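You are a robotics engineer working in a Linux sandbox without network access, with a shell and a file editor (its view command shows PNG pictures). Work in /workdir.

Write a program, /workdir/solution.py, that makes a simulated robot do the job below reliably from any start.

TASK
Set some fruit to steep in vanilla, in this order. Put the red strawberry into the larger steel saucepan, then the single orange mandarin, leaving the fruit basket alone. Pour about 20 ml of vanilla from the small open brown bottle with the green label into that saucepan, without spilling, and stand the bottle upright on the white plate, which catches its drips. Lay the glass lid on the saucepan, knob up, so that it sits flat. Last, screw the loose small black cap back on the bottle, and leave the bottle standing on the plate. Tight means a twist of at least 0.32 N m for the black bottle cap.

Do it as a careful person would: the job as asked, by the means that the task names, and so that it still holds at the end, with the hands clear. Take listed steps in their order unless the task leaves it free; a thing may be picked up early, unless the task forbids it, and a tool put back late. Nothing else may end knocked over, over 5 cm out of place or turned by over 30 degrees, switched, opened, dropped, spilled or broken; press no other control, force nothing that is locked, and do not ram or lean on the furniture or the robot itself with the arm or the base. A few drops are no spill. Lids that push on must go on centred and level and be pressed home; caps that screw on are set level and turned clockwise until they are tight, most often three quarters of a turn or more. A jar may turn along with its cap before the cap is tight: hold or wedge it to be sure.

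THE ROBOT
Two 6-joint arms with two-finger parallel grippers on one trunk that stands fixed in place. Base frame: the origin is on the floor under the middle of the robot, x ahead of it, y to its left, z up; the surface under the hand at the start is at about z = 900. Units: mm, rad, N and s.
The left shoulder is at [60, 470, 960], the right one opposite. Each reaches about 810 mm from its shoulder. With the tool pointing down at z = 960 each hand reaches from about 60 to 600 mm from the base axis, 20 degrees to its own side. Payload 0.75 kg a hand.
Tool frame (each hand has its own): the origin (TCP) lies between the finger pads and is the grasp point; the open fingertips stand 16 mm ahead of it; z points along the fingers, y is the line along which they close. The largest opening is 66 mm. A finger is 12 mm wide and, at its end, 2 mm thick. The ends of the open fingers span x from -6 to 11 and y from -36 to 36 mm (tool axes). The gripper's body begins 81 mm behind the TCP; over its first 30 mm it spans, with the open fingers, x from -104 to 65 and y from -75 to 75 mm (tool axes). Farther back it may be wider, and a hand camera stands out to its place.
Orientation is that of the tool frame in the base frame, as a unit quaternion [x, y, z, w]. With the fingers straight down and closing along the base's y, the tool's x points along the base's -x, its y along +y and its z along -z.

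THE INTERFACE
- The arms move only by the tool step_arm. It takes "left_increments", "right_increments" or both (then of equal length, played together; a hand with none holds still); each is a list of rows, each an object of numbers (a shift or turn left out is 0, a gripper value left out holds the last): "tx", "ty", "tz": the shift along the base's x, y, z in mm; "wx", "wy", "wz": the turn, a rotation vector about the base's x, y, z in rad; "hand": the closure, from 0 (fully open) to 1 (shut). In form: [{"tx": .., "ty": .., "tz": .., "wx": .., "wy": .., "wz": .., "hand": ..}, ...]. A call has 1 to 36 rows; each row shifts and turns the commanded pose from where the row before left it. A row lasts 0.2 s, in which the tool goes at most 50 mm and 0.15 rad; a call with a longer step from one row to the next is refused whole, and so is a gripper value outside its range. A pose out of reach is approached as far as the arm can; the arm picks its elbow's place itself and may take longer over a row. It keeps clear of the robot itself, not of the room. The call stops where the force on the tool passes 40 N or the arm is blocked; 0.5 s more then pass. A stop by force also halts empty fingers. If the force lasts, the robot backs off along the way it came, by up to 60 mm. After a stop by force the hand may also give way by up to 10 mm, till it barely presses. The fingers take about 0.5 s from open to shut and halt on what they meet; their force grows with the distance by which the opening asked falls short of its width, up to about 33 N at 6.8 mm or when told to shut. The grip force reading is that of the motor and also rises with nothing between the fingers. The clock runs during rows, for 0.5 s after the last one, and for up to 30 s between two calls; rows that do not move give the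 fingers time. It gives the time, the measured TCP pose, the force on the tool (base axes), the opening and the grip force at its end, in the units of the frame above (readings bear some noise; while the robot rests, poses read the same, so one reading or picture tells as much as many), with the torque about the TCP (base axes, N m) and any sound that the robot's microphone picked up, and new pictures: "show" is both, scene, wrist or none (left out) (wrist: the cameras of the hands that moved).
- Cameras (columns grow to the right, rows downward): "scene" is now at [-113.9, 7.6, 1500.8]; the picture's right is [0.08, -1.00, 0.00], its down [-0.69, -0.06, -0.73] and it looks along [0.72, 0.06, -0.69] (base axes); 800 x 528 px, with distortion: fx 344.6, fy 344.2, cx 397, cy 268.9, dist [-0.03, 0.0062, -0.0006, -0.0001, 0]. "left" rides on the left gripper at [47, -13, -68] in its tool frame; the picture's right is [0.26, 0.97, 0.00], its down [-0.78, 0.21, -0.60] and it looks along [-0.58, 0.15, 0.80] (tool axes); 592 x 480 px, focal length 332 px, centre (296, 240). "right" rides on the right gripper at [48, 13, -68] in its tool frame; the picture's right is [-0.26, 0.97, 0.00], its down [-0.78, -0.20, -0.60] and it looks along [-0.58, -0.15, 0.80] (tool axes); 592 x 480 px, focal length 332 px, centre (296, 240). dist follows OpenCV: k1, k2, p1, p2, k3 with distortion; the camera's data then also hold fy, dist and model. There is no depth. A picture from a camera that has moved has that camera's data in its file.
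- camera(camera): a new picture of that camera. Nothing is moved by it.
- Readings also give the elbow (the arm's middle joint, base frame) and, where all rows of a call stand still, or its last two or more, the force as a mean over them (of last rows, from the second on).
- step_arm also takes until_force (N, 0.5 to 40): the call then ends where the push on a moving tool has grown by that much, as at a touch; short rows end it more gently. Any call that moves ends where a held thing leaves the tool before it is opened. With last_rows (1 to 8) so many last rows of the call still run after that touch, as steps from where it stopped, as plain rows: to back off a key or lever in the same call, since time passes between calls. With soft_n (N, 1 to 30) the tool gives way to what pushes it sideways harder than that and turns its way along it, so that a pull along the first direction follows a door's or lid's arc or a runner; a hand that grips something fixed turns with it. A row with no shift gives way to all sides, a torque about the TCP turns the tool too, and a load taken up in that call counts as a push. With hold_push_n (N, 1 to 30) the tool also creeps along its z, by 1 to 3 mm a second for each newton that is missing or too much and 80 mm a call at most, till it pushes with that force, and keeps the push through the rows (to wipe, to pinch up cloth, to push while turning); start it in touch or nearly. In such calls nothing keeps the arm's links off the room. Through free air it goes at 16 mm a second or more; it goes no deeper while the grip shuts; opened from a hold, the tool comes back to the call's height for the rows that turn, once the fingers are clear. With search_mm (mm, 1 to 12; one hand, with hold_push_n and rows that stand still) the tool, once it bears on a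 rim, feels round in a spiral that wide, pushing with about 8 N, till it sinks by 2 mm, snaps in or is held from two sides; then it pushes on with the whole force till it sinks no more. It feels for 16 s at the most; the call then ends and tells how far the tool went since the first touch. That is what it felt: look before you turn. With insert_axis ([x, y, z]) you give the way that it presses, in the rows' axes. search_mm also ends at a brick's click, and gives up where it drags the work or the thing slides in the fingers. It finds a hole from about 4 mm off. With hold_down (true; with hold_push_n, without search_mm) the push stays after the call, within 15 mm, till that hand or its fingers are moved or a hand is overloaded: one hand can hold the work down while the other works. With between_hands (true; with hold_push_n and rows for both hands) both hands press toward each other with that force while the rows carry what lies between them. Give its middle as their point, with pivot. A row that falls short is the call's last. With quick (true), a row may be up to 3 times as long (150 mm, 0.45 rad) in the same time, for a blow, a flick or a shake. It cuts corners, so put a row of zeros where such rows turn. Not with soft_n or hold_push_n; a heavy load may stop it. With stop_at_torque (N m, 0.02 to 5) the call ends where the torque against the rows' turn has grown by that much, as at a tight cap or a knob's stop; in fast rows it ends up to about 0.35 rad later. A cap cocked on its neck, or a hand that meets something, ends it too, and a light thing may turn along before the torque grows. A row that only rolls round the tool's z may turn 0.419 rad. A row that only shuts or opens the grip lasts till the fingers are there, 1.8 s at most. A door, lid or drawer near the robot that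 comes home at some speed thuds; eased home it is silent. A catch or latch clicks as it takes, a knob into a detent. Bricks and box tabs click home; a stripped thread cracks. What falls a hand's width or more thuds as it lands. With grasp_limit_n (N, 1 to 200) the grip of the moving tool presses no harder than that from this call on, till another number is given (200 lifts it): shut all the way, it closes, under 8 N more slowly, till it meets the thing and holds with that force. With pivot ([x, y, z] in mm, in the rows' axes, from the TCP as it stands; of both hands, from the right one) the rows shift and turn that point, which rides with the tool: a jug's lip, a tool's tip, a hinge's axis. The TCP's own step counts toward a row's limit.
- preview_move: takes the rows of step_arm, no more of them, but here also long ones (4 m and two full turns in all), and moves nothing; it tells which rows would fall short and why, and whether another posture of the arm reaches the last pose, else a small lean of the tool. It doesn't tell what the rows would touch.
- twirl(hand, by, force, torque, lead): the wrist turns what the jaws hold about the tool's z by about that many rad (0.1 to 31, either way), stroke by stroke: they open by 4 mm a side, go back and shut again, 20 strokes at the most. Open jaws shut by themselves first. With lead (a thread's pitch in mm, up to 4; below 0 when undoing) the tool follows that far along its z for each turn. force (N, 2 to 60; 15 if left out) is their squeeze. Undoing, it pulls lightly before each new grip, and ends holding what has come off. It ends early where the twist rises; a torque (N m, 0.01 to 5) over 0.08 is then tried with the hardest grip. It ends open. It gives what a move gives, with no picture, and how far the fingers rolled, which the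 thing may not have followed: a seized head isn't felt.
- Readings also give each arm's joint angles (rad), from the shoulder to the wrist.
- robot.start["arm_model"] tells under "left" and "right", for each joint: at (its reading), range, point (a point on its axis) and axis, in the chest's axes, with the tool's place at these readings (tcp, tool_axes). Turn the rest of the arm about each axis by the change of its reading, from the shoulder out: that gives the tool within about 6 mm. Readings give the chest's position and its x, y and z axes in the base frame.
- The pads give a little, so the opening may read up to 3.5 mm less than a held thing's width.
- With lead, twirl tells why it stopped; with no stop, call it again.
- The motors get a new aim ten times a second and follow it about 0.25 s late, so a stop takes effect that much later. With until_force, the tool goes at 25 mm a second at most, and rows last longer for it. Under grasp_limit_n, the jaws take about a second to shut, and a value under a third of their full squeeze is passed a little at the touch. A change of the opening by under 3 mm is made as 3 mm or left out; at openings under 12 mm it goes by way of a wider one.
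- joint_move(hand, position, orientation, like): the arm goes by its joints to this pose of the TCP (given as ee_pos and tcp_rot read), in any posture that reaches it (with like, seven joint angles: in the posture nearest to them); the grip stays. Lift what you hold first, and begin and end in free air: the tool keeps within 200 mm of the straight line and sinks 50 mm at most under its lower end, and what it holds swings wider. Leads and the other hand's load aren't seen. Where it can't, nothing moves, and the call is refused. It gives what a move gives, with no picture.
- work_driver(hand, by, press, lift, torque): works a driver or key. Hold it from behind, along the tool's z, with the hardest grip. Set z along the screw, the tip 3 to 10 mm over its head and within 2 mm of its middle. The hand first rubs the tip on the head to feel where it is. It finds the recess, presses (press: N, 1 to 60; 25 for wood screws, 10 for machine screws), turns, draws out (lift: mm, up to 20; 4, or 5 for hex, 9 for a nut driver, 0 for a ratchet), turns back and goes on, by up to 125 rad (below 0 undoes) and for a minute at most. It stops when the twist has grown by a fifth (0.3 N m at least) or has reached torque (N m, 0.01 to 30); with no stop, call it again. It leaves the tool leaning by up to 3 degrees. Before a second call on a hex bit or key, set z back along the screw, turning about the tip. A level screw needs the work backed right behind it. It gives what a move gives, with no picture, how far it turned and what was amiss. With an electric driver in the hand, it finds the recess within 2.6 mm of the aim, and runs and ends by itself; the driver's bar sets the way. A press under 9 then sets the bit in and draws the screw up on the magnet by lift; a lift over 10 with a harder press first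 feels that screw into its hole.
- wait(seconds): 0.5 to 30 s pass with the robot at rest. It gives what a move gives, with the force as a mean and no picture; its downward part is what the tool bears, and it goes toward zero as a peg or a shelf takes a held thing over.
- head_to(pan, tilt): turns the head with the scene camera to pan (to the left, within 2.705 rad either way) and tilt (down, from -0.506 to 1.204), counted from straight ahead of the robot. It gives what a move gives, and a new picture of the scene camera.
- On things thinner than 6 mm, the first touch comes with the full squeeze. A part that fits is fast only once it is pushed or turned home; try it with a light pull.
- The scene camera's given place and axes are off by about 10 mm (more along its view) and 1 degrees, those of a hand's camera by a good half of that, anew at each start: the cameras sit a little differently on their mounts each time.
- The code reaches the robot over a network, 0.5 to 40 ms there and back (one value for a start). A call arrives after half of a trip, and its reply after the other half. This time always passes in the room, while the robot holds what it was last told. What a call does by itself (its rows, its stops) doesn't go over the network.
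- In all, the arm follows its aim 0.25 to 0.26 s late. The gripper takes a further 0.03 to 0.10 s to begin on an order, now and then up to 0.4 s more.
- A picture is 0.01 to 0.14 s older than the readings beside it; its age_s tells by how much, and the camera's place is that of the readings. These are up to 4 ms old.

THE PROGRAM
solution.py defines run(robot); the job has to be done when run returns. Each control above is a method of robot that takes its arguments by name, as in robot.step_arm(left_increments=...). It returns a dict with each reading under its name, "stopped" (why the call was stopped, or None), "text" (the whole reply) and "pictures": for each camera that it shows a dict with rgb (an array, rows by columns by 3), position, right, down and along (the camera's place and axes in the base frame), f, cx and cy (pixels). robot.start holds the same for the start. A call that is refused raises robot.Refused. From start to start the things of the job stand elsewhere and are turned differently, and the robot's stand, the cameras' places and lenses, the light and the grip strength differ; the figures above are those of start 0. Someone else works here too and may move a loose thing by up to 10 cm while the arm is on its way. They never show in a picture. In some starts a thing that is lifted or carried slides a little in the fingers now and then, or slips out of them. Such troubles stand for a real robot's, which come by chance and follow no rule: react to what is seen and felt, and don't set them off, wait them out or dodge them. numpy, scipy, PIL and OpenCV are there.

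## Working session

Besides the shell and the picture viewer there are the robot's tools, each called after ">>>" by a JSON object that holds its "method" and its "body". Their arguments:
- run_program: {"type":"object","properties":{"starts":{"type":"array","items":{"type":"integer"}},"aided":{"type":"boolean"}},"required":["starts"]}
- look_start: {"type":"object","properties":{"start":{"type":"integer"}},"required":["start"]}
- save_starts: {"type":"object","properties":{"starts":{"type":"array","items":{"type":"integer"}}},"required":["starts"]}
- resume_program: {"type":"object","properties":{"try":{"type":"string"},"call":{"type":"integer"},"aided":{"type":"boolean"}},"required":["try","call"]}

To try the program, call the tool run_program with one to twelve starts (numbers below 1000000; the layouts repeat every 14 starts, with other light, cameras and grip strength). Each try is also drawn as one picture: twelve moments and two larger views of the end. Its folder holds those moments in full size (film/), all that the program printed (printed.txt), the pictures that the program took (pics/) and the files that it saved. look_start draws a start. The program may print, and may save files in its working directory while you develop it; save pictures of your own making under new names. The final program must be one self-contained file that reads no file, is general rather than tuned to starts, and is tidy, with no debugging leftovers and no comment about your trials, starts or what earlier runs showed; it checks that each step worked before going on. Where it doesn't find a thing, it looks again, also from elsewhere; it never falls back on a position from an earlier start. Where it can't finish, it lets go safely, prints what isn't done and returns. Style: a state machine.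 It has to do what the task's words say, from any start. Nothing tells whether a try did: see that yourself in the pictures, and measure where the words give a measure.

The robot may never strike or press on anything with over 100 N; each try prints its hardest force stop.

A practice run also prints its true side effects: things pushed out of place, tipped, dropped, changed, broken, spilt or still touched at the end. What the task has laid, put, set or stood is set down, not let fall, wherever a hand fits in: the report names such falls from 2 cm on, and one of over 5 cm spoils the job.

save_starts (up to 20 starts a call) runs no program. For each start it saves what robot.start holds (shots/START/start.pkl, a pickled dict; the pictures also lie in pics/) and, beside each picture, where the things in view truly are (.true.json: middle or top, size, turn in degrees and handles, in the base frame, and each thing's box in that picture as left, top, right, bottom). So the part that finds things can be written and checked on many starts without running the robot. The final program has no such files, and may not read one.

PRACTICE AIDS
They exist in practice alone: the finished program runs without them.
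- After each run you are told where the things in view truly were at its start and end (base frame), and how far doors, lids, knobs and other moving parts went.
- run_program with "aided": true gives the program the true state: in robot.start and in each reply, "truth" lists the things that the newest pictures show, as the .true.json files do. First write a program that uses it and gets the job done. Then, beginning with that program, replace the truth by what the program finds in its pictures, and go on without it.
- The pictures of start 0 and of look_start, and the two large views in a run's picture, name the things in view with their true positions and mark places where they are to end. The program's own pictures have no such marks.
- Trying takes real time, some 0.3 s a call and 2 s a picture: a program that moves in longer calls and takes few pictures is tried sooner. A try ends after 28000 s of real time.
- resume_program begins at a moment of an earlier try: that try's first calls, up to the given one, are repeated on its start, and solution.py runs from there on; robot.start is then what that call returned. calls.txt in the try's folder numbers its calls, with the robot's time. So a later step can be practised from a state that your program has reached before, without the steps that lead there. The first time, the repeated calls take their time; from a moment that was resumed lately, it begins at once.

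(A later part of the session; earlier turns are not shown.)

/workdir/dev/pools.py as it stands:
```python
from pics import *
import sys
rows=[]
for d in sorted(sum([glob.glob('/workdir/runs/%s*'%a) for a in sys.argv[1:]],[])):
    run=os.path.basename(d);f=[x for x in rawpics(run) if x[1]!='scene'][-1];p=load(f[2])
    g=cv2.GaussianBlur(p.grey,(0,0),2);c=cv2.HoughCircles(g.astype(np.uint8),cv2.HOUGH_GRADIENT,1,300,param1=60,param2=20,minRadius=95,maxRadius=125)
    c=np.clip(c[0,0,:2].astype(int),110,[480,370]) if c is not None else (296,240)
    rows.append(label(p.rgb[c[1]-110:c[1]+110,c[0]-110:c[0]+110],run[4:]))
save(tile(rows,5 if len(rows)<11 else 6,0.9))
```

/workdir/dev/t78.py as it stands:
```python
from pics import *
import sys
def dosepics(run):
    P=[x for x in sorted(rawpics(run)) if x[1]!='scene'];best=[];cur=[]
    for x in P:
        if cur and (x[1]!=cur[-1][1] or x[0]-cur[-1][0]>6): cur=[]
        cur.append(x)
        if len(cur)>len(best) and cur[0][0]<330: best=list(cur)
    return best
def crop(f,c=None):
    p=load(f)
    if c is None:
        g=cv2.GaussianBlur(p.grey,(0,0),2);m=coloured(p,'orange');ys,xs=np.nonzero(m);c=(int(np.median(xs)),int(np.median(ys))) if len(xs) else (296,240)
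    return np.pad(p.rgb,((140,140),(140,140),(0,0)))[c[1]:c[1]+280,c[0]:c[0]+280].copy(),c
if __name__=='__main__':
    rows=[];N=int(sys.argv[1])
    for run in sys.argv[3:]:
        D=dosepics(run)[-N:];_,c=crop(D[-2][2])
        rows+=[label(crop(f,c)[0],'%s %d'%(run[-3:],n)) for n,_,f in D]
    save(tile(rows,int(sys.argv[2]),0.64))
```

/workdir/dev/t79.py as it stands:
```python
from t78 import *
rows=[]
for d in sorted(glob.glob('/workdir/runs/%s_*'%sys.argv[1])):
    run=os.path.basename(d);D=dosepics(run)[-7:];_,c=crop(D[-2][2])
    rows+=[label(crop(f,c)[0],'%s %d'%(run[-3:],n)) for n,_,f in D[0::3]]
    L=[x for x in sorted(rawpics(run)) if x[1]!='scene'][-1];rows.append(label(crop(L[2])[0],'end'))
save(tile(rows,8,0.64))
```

View /tmp/ends0.png

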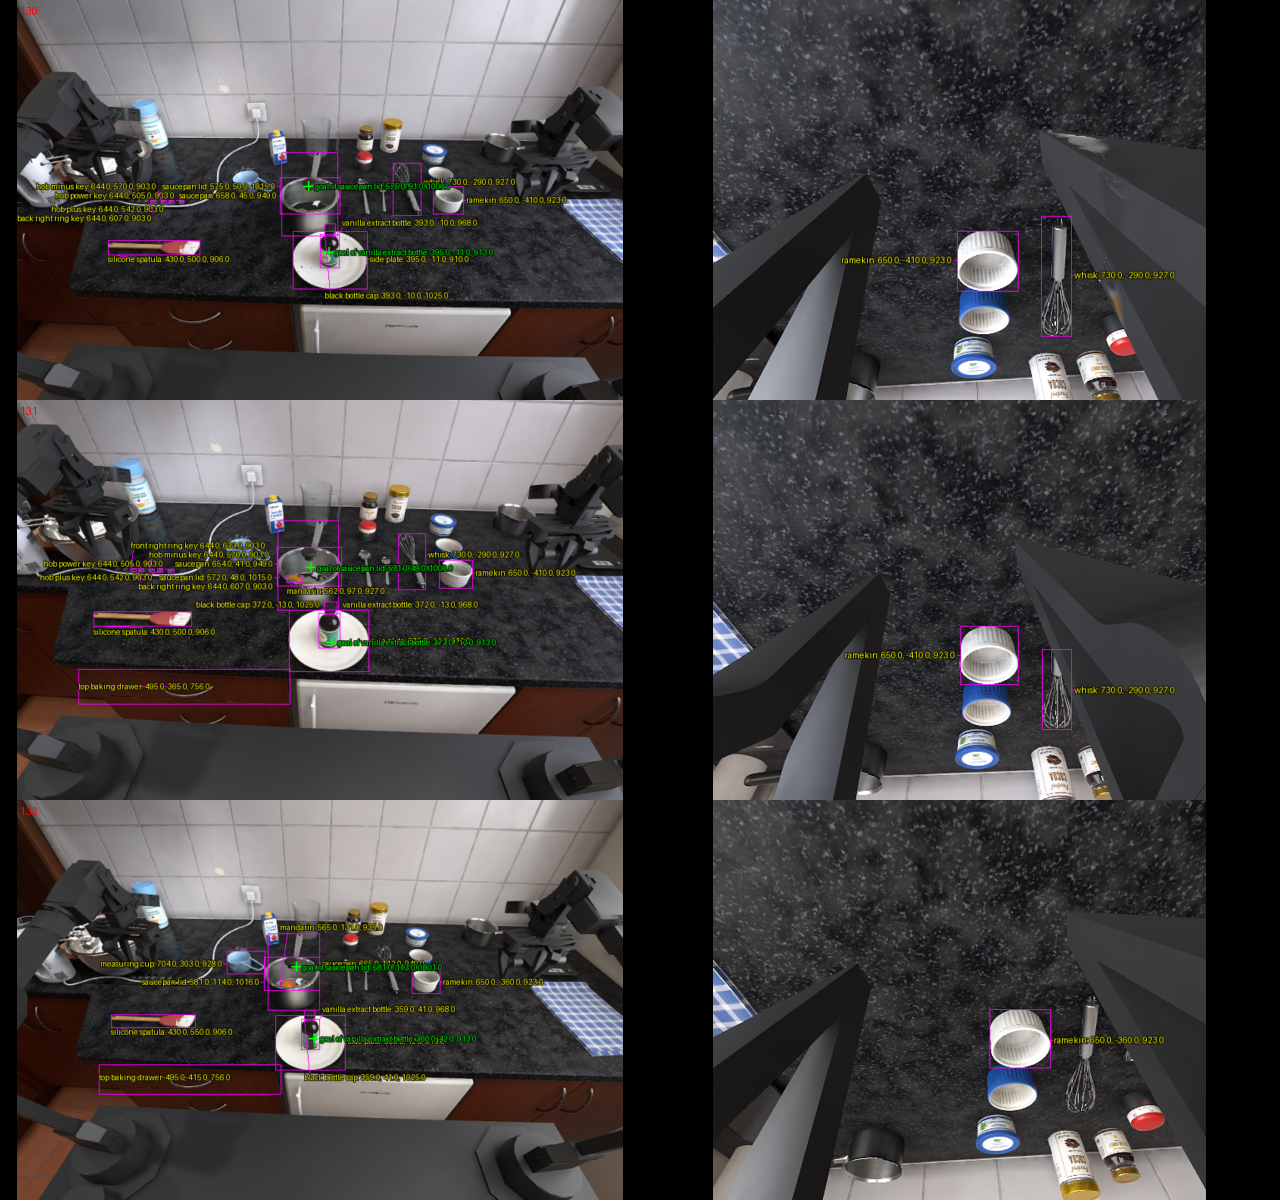

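View /tmp/ends1.png

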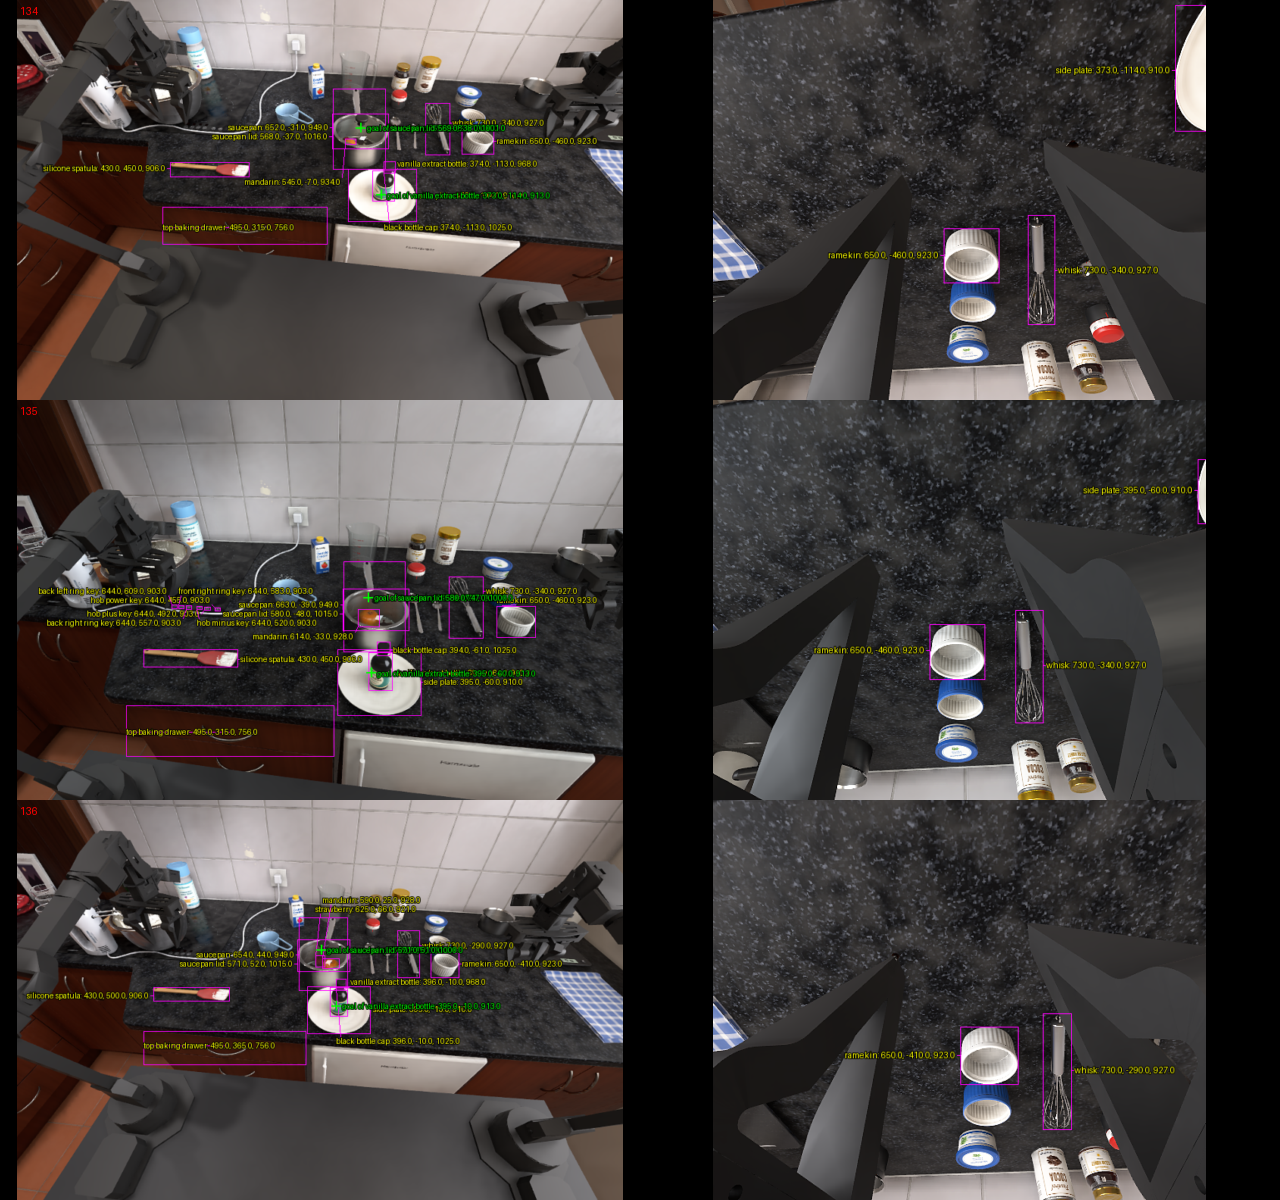

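View /tmp/ends2.png

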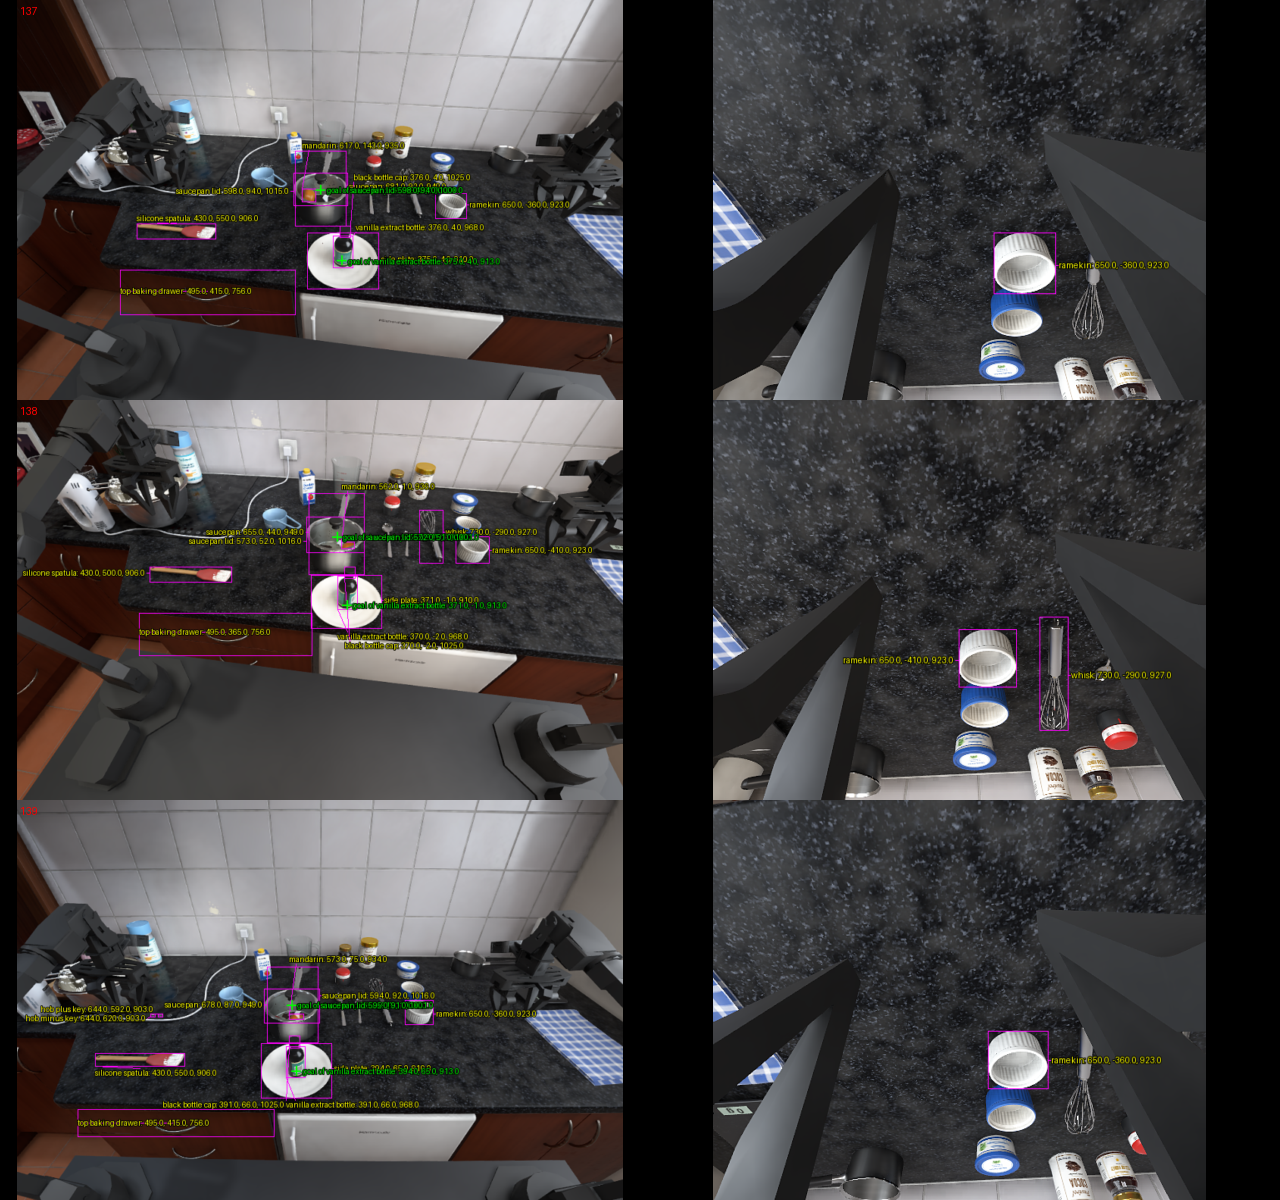

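```bash
cd /workdir/dev; python pools.py 063; cp /tmp/a.png /tmp/pools.png; cd ..; wc -l solution.py; cut -c1-200 runs/063_start133/calls.txt | sed -n '40,200p'; ls runs/063_start133/pics | grep png | tr '\n' ' '
```

```text
2615 solution.py
40 57.1 s camera
41 59.1 s step_arm
42 59.1 s camera
43 73.7 s camera
44 80.6 s step_arm
45 80.6 s camera
46 81.0 s camera
47 84.4 s step_arm
48 84.4 s camera
49 86.0 s step_arm
50 87.3 s step_arm
51 89.3 s step_arm
52 92.4 s step_arm
53 92.4 s camera
54 92.8 s camera
55 96.2 s step_arm
56 96.2 s camera
57 98.1 s step_arm
58 99.4 s step_arm
59 99.4 s camera
60 100.6 s step_arm
61 101.5 s step_arm
62 102.4 s step_arm
63 105.9 s step_arm
64 109.6 s step_arm
65 111.3 s step_arm
66 113.0 s step_arm
67 116.4 s step_arm
68 116.4 s camera
69 116.8 s camera
70 120.2 s step_arm
71 122.2 s step_arm
72 122.2 s camera
73 122.6 s camera
74 124.9 s step_arm
75 124.9 s camera
76 126.4 s step_arm
77 128.0 s step_arm
78 128.0 s camera
79 129.2 s step_arm
80 133.5 s step_arm
81 136.0 s step_arm
82 136.0 s camera
83 139.5 s step_arm
84 139.5 s camera
85 141.0 s step_arm
86 142.1 s step_arm
87 143.6 s step_arm
88 145.1 s step_arm
89 145.1 s camera
90 147.4 s step_arm
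91 147.4 s camera
92 147.8 s camera
93 151.3 s step_arm
94 155.4 s step_arm
95 155.4 s camera
96 157.0 s step_arm
97 158.5 s step_arm
98 158.5 s camera
99 159.6 s step_arm
100 160.5 s step_arm
101 161.4 s step_arm
102 162.3 s step_arm
103 163.2 s step_arm
104 167.3 s step_arm
105 169.4 s step_arm
106 169.4 s camera
107 169.7 s camera
108 172.5 s step_arm
109 173.8 s step_arm
110 175.3 s step_arm
111 176.6 s step_arm
112 180.8 s step_arm
113 184.1 s step_arm
114 184.1 s camera
115 184.5 s camera
116 188.2 s step_arm
117 189.7 s step_arm
118 193.9 s step_arm
119 193.9 s camera
120 195.2 s step_arm
121 196.5 s step_arm
122 196.5 s camera
123 197.9 s step_arm
124 199.2 s step_arm
125 202.2 s step_arm
126 206.3 s step_arm
127 209.6 s step_arm
128 209.6 s camera
129 210.0 s camera
130 213.5 s step_arm
131 217.7 s step_arm
132 217.7 s camera
133 219.0 s step_arm
134 220.3 s step_arm
135 220.3 s camera
136 221.7 s step_arm
137 223.1 s step_arm
138 226.0 s step_arm
139 230.1 s step_arm
140 233.4 s step_arm
141 233.4 s camera
142 233.8 s camera
143 237.4 s step_arm
144 241.5 s step_arm
145 241.5 s camera
146 242.8 s step_arm
147 243.7 s step_arm
148 244.6 s step_arm
149 246.0 s step_arm
150 246.0 s camera
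151 249.8 s step_arm
152 252.1 s step_arm
153 252.1 s camera
154 254.9 s step_arm
155 259.2 s step_arm
156 262.9 s step_arm
157 262.9 s camera
158 267.1 s step_arm
159 267.1 s camera
160 271.3 s step_arm
161 272.6 s step_arm
162 274.1 s step_arm
163 275.4 s step_arm
164 280.9 s step_arm
165 280.9 s camera
166 283.2 s step_arm
167 283.2 s camera
168 289.3 s step_arm
169 290.6 s step_arm
170 290.6 s camera
171 292.8 s step_arm
172 292.8 s camera
173 295.0 s step_arm
174 295.0 s camera
175 301.4 s step_arm
176 301.4 s camera
177 304.2 s step_arm
178 304.2 s camera
179 306.9 s step_arm
180 306.9 s camera
181 313.0 s step_arm
182 314.3 s step_arm
183 314.3 s camera
184 316.4 s step_arm
185 316.4 s camera
186 318.6 s step_arm
187 318.6 s camera
188 325.2 s step_arm
189 325.2 s camera
190 327.9 s step_arm
191 327.9 s camera
192 330.4 s step_arm
193 330.4 s camera
194 331.2 s camera
195 333.0 s step_arm
196 334.5 s step_arm
197 340.4 s step_arm
198 340.4 s camera
199 340.9 s camera
200 342.6 s step_arm
000_left.png 000_right.png 000_scene.png 003_right.png 006_right.png 008_right.png 013_left.png 015_left.png 017_left.png 023_right.png 025_right.png 027_right.png 030_right.png 032_right.png 034_right.png 038_left.png 040_left.png 042_left.png 045_left.png 047_left.png 049_left.png 050_scene.png 053_left.png 054_scene.png 056_left.png 063_left.png 064_scene.png 066_left.png 070_left.png 081_left.png 082_scene.png 085_right.png 086_scene.png 088_right.png 091_right.png 097_right.png 099_right.png 105_right.png 107_right.png 108_scene.png 111_left.png 115_left.png 124_left.png 125_scene.png 133_right.png 134_scene.png 138_left.png 142_left.png 149_right.png 150_scene.png 153_left.png 156_left.png 163_right.png 165_scene.png 168_left.png 173_left.png 177_left.png 181_right.png 184_scene.png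 190_left.png 193_left.png 196_right.png 198_right.png 200_right.png 203_right.png 205_right.png 207_right.png 210_left.png 212_left.png 215_left.png 217_left.png 219_left.png 221_left.png 222_scene.png 226_left.png 227_scene.png 232_left.png 233_scene.png 237_left.png 238_scene.png 
```

View /tmp/pools.png

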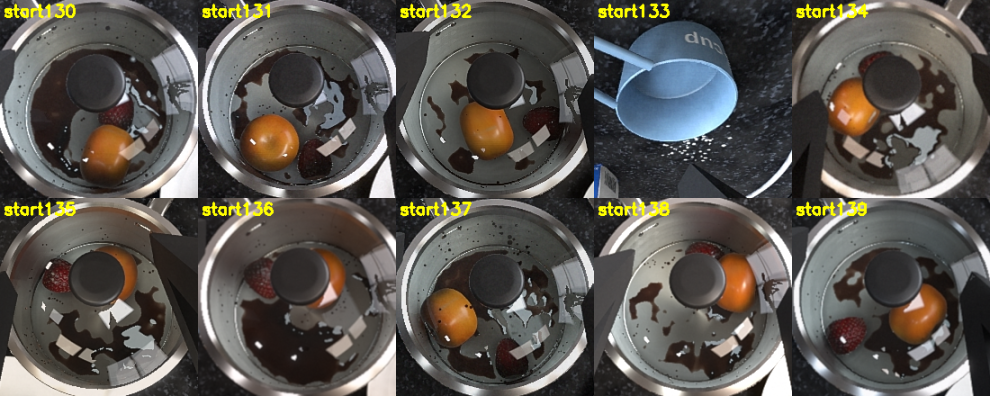

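```bash
cd /workdir/dev; sed -i 's/^for d in sorted(glob.glob(\(.*\))):$/for d in [x for x in sorted(glob.glob(\1)) if not x.endswith("133")]:/' t79.py; python t79.py 063; cp /tmp/a.png /tmp/p2.png; python pics.py 4 0.5 063_start133:105-177; cp /tmp/a.png /tmp/s133.png
```

```text
(no output)
```

View /tmp/p2.png

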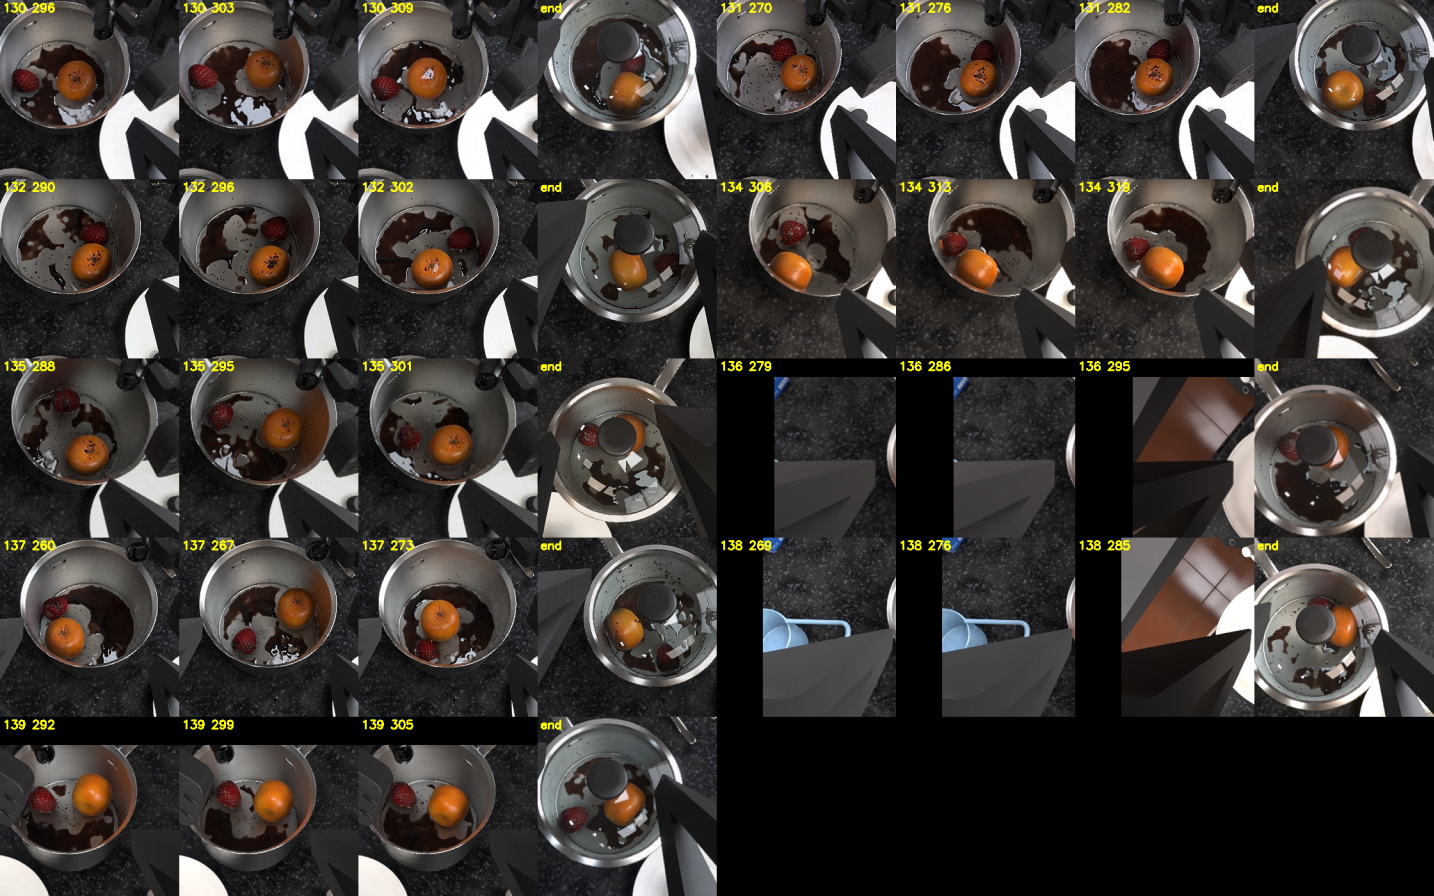

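View /tmp/s133.png

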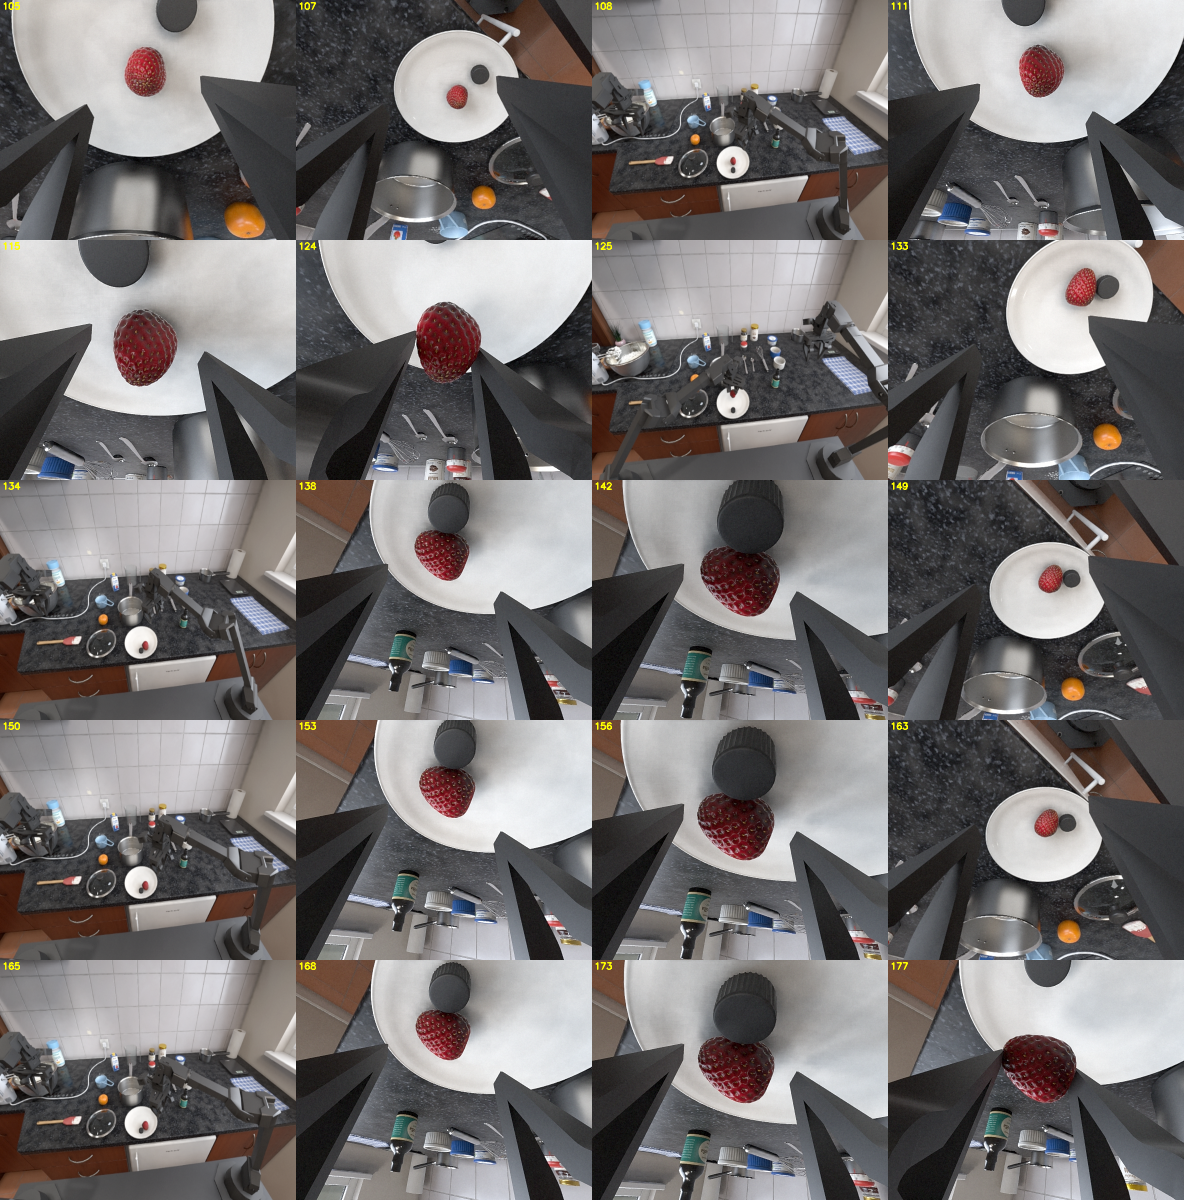

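```bash
cd /workdir; ls dev/e*.py | tr '\n' ' '; cat dev/exp.sh; ls runs | grep -E '^06[01]' | tr '\n' ' '; d=$(ls -d runs/061_* | head -1); cat $d/printed.txt | tail -20; tail -60 $d/solution.py
```

```text
dev/e10.py dev/e11.py dev/e12.py dev/e13.py dev/e14.py dev/e15.py dev/e16.py dev/e17.py dev/e18.py dev/e19.py dev/e2.py dev/e20.py dev/e21.py dev/e22.py dev/e23.py dev/e24.py dev/e25.py dev/e26.py dev/e27.py dev/e28.py dev/e29.py dev/e3.py dev/e30.py dev/e31.py dev/e32.py dev/e4.py dev/e5.py dev/e6.py dev/e7.py dev/e8.py dev/e9.py dev/ep.py #!/bin/bash
cd /workdir/dev; cat parts/[1-6]*.py devkit.py $1 > ../solution.py
060_start66 060_start67 060_start68 060_start69 060_start71 060_start72 060_start73 060_start76 060_start77 060_start79 061_start66 061_start67 061_start68 061_start69 061_start71 061_start72 061_start73 061_start76 061_start77 061_start79 poured est 20.3 onset 84.2
dumped at [ 427.8 -550.1 1025.2] tilt 116 w 47
sim 400 s, real 1525 s
    elif tag=='seating': log('  seating',a[0],rel())
    elif tag=='stroke': log('  stroke q5 %.2f w %.1f twist %.2f -> %.2f'%(a[0].joints[5],a[0].opening,a[1],a[0].twist),rel(a[0].hand),bool(a[2]))
    elif tag=='state':
        if a[0] in G['until'] or a[0]=='recover' and G.get('strict'): raise Halt
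    elif tag=='trouble': log('TROUBLE',*a)
    elif tag=='keep': keep(*a,G['spy'].n)
    else: log(' ',tag,*a)
def pack(x):
    if isinstance(x,Picture): return {**x.__dict__,'grey':None,'tones':{},'pose':(x.pose.p,x.pose.R),'clear':np.packbits(x.clear)}
    return (x.p,x.R) if isinstance(x,Pose) else x
def dump():
    open('log.txt','w').write('\n'.join(LOG)+'\n')
def freeze(x):
    if isinstance(x,(Pose,Speckles,CounterMap,Room)): return ('@',type(x).__name__,freeze(x.__dict__))
    return {k:freeze(v) for k,v in x.items()} if isinstance(x,dict) else x
def thaw(x):
    if isinstance(x,tuple) and len(x)==3 and isinstance(x[0],str) and x[0]=='@':
        c=globals()[x[1]];o=c.__new__(c);o.__dict__.update(thaw(x[2]));return o
    return {k:thaw(v) for k,v in x.items()} if isinstance(x,dict) else x
def save_state(job,state):
    if job.rig.map is None: return
    if not G.get('mapsaved'): G['mapsaved']=1;pickle.dump(freeze(job.rig.map),open('map.pkl','wb'))
    pickle.dump(freeze({'job':{k:v for k,v in job.__dict__.items() if k not in('rig','arms','capper')},'capper':job.capper and job.capper.hand,'readings':{k:v for k,v in job.rig.readings.items() if k not in('pictures','truth')},'arms':{h:{k:v for k,v in a.__dict__.items() if k!='rig'} for h,a in job.arms.items()}}),open('state_%d.pkl'%G['spy'].n,'wb'))
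def load_state(job,run,n):
    d=thaw(pickle.load(open('/workdir/runs/%s/state_%d.pkl'%(run,n),'rb')));job.__dict__.update(d['job']);job.rig.map=thaw(pickle.load(open('/workdir/runs/%s/map.pkl'%run,'rb')))
    job.rig.readings={**d['readings'],**job.rig.readings};G['spy'].n=n
    for h,a in job.arms.items(): a.__dict__.update(d['arms'][h])
    job.capper=job.arms.get(d.get('capper'))
class Halt(Exception): pass
def states(job,until=(),hook=None):
    G['until'],G['hook']=until,hook
    try: job.work()
    except Halt: log('END')
def run(robot):
    spy=Spy(robot);G['job']=job=Job(spy)
    try: body(job,spy)
    except Exception: say(traceback.format_exc()[-900:])
    finally:
        dump();print('sim %.0f s, real %.0f s'%(spy.last.get('time',0),sum(n[1] for n in spy.notes)))
def dump_bottle(job,arm):
    side=-INWARD[arm.hand] if INWARD['right']>0 else INWARD[arm.hand]
    y=-1 if arm.hand=='right' else 1
    arm.line(leaned_out(arm.hand,arm.pose.shifted(45*UP)),100)
    job.tip(arm,1 if arm.joints[5]>0 else -1,0,60) if bottle_tilt(arm.pose,arm.held)>0.4 else 0
    q=arm.joints.copy();goal=q.copy();goal[0]=0.12*y
    arm.move(q+np.outer(eased(14),goal-q))
    p=arm.pose;reach=flat_distance(p.p,SHOULDER[arm.hand]);to=p.shifted(-(reach-400)*heading(goal[0])+(1040-p.p[2])*UP) if reach>400 else p
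    try: arm.line(to,120)
    except Trouble as t: print(t)
    way=-np.sign(arm.joints[5])
    rolls=np.linspace(0,3.05,60)*way;tl=[np.degrees(bottle_tilt(rolled(arm.pose,r),arm.held)) for r in rolls]
    r=rolls[np.argmin(np.abs(np.array(tl)-117))]
    arm.move(arm.joints+np.outer(np.linspace(0,r,9)[1:],ROLL));job.rig.call('wait',seconds=7)
    print('dumped at',(arm.pose@arm.held).place([0,0,123]),'tilt %.0f w %.0f'%(np.degrees(bottle_tilt(arm.pose,arm.held)),arm.opening))
def body(job,spy):
    states(job,['stand_bottle'])
    arm=job.holder('bottle');print('poured est %.1f onset %.1f'%(job.poured,job.onset))
    job.alone(arm.hand)
    dump_bottle(job,arm)
```

```bash
cd /workdir; sed -n '/^class Job/,$p' dev/final_v4.py | grep -n 'def ' | head -100; grep -n 'def run' -A12 dev/final_v4.py
```

```text
4:    def __init__(self, robot):
20:    def next_state(self):
43:    def calibrate(self):
56:    def survey(self):
70:    def drawing(self):
77:    def draw_pan(self):
95:    def take_fruit(self):
116:    def review_pan(self, arm, state):
125:    def lower_fruit(self):
151:    def next_fruit(self):
157:    def take_bottle(self):
176:    def pour(self):
206:    def confirm_pan(self, watcher, planned):
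212:    def tip(self, arm, way, degrees, speed):
221:    def dose(self, arm, watcher, way):
223:        def tilt():
226:        def dash(degrees):
234:        def look(pause=0.0):
272:    def stand_bottle(self):
288:    def take_lid(self):
305:    def lay_lid(self):
335:    def watch_lid(self, watcher, guess, basis):
346:    def hover_lid(self, arm, watcher, stance):
361:    def lid_sits(self, lid):
367:    def take_cap(self):
380:    def hold_bottle(self):
394:    def facing(self, holder):
399:    def shift_bottle(self, arm, bottle):
409:    def find_mouth(self, outline):
428:    def seat_cap(self):
433:        def tool(height):
454:    def return_to_cap(self):
466:    def feel_cap(self):
476:    def retake_cap(self, way, held):
485:    def stroke(self, way):
495:    def wrench(self, wanted):
505:    def tighten_cap(self):
526:    def leave_bottle(self):
533:    def inspect(self):
539:    def await_calm(self):
558:    def recover(self):
575:    def set_down(self, arm):
588:    def retire(self, arm):
595:    def clear_hands(self):
610:    def left_undone(self):
614:    def work(self):
633:def run(robot):
2614:def run(robot):
2615-    Job(robot).work()
```

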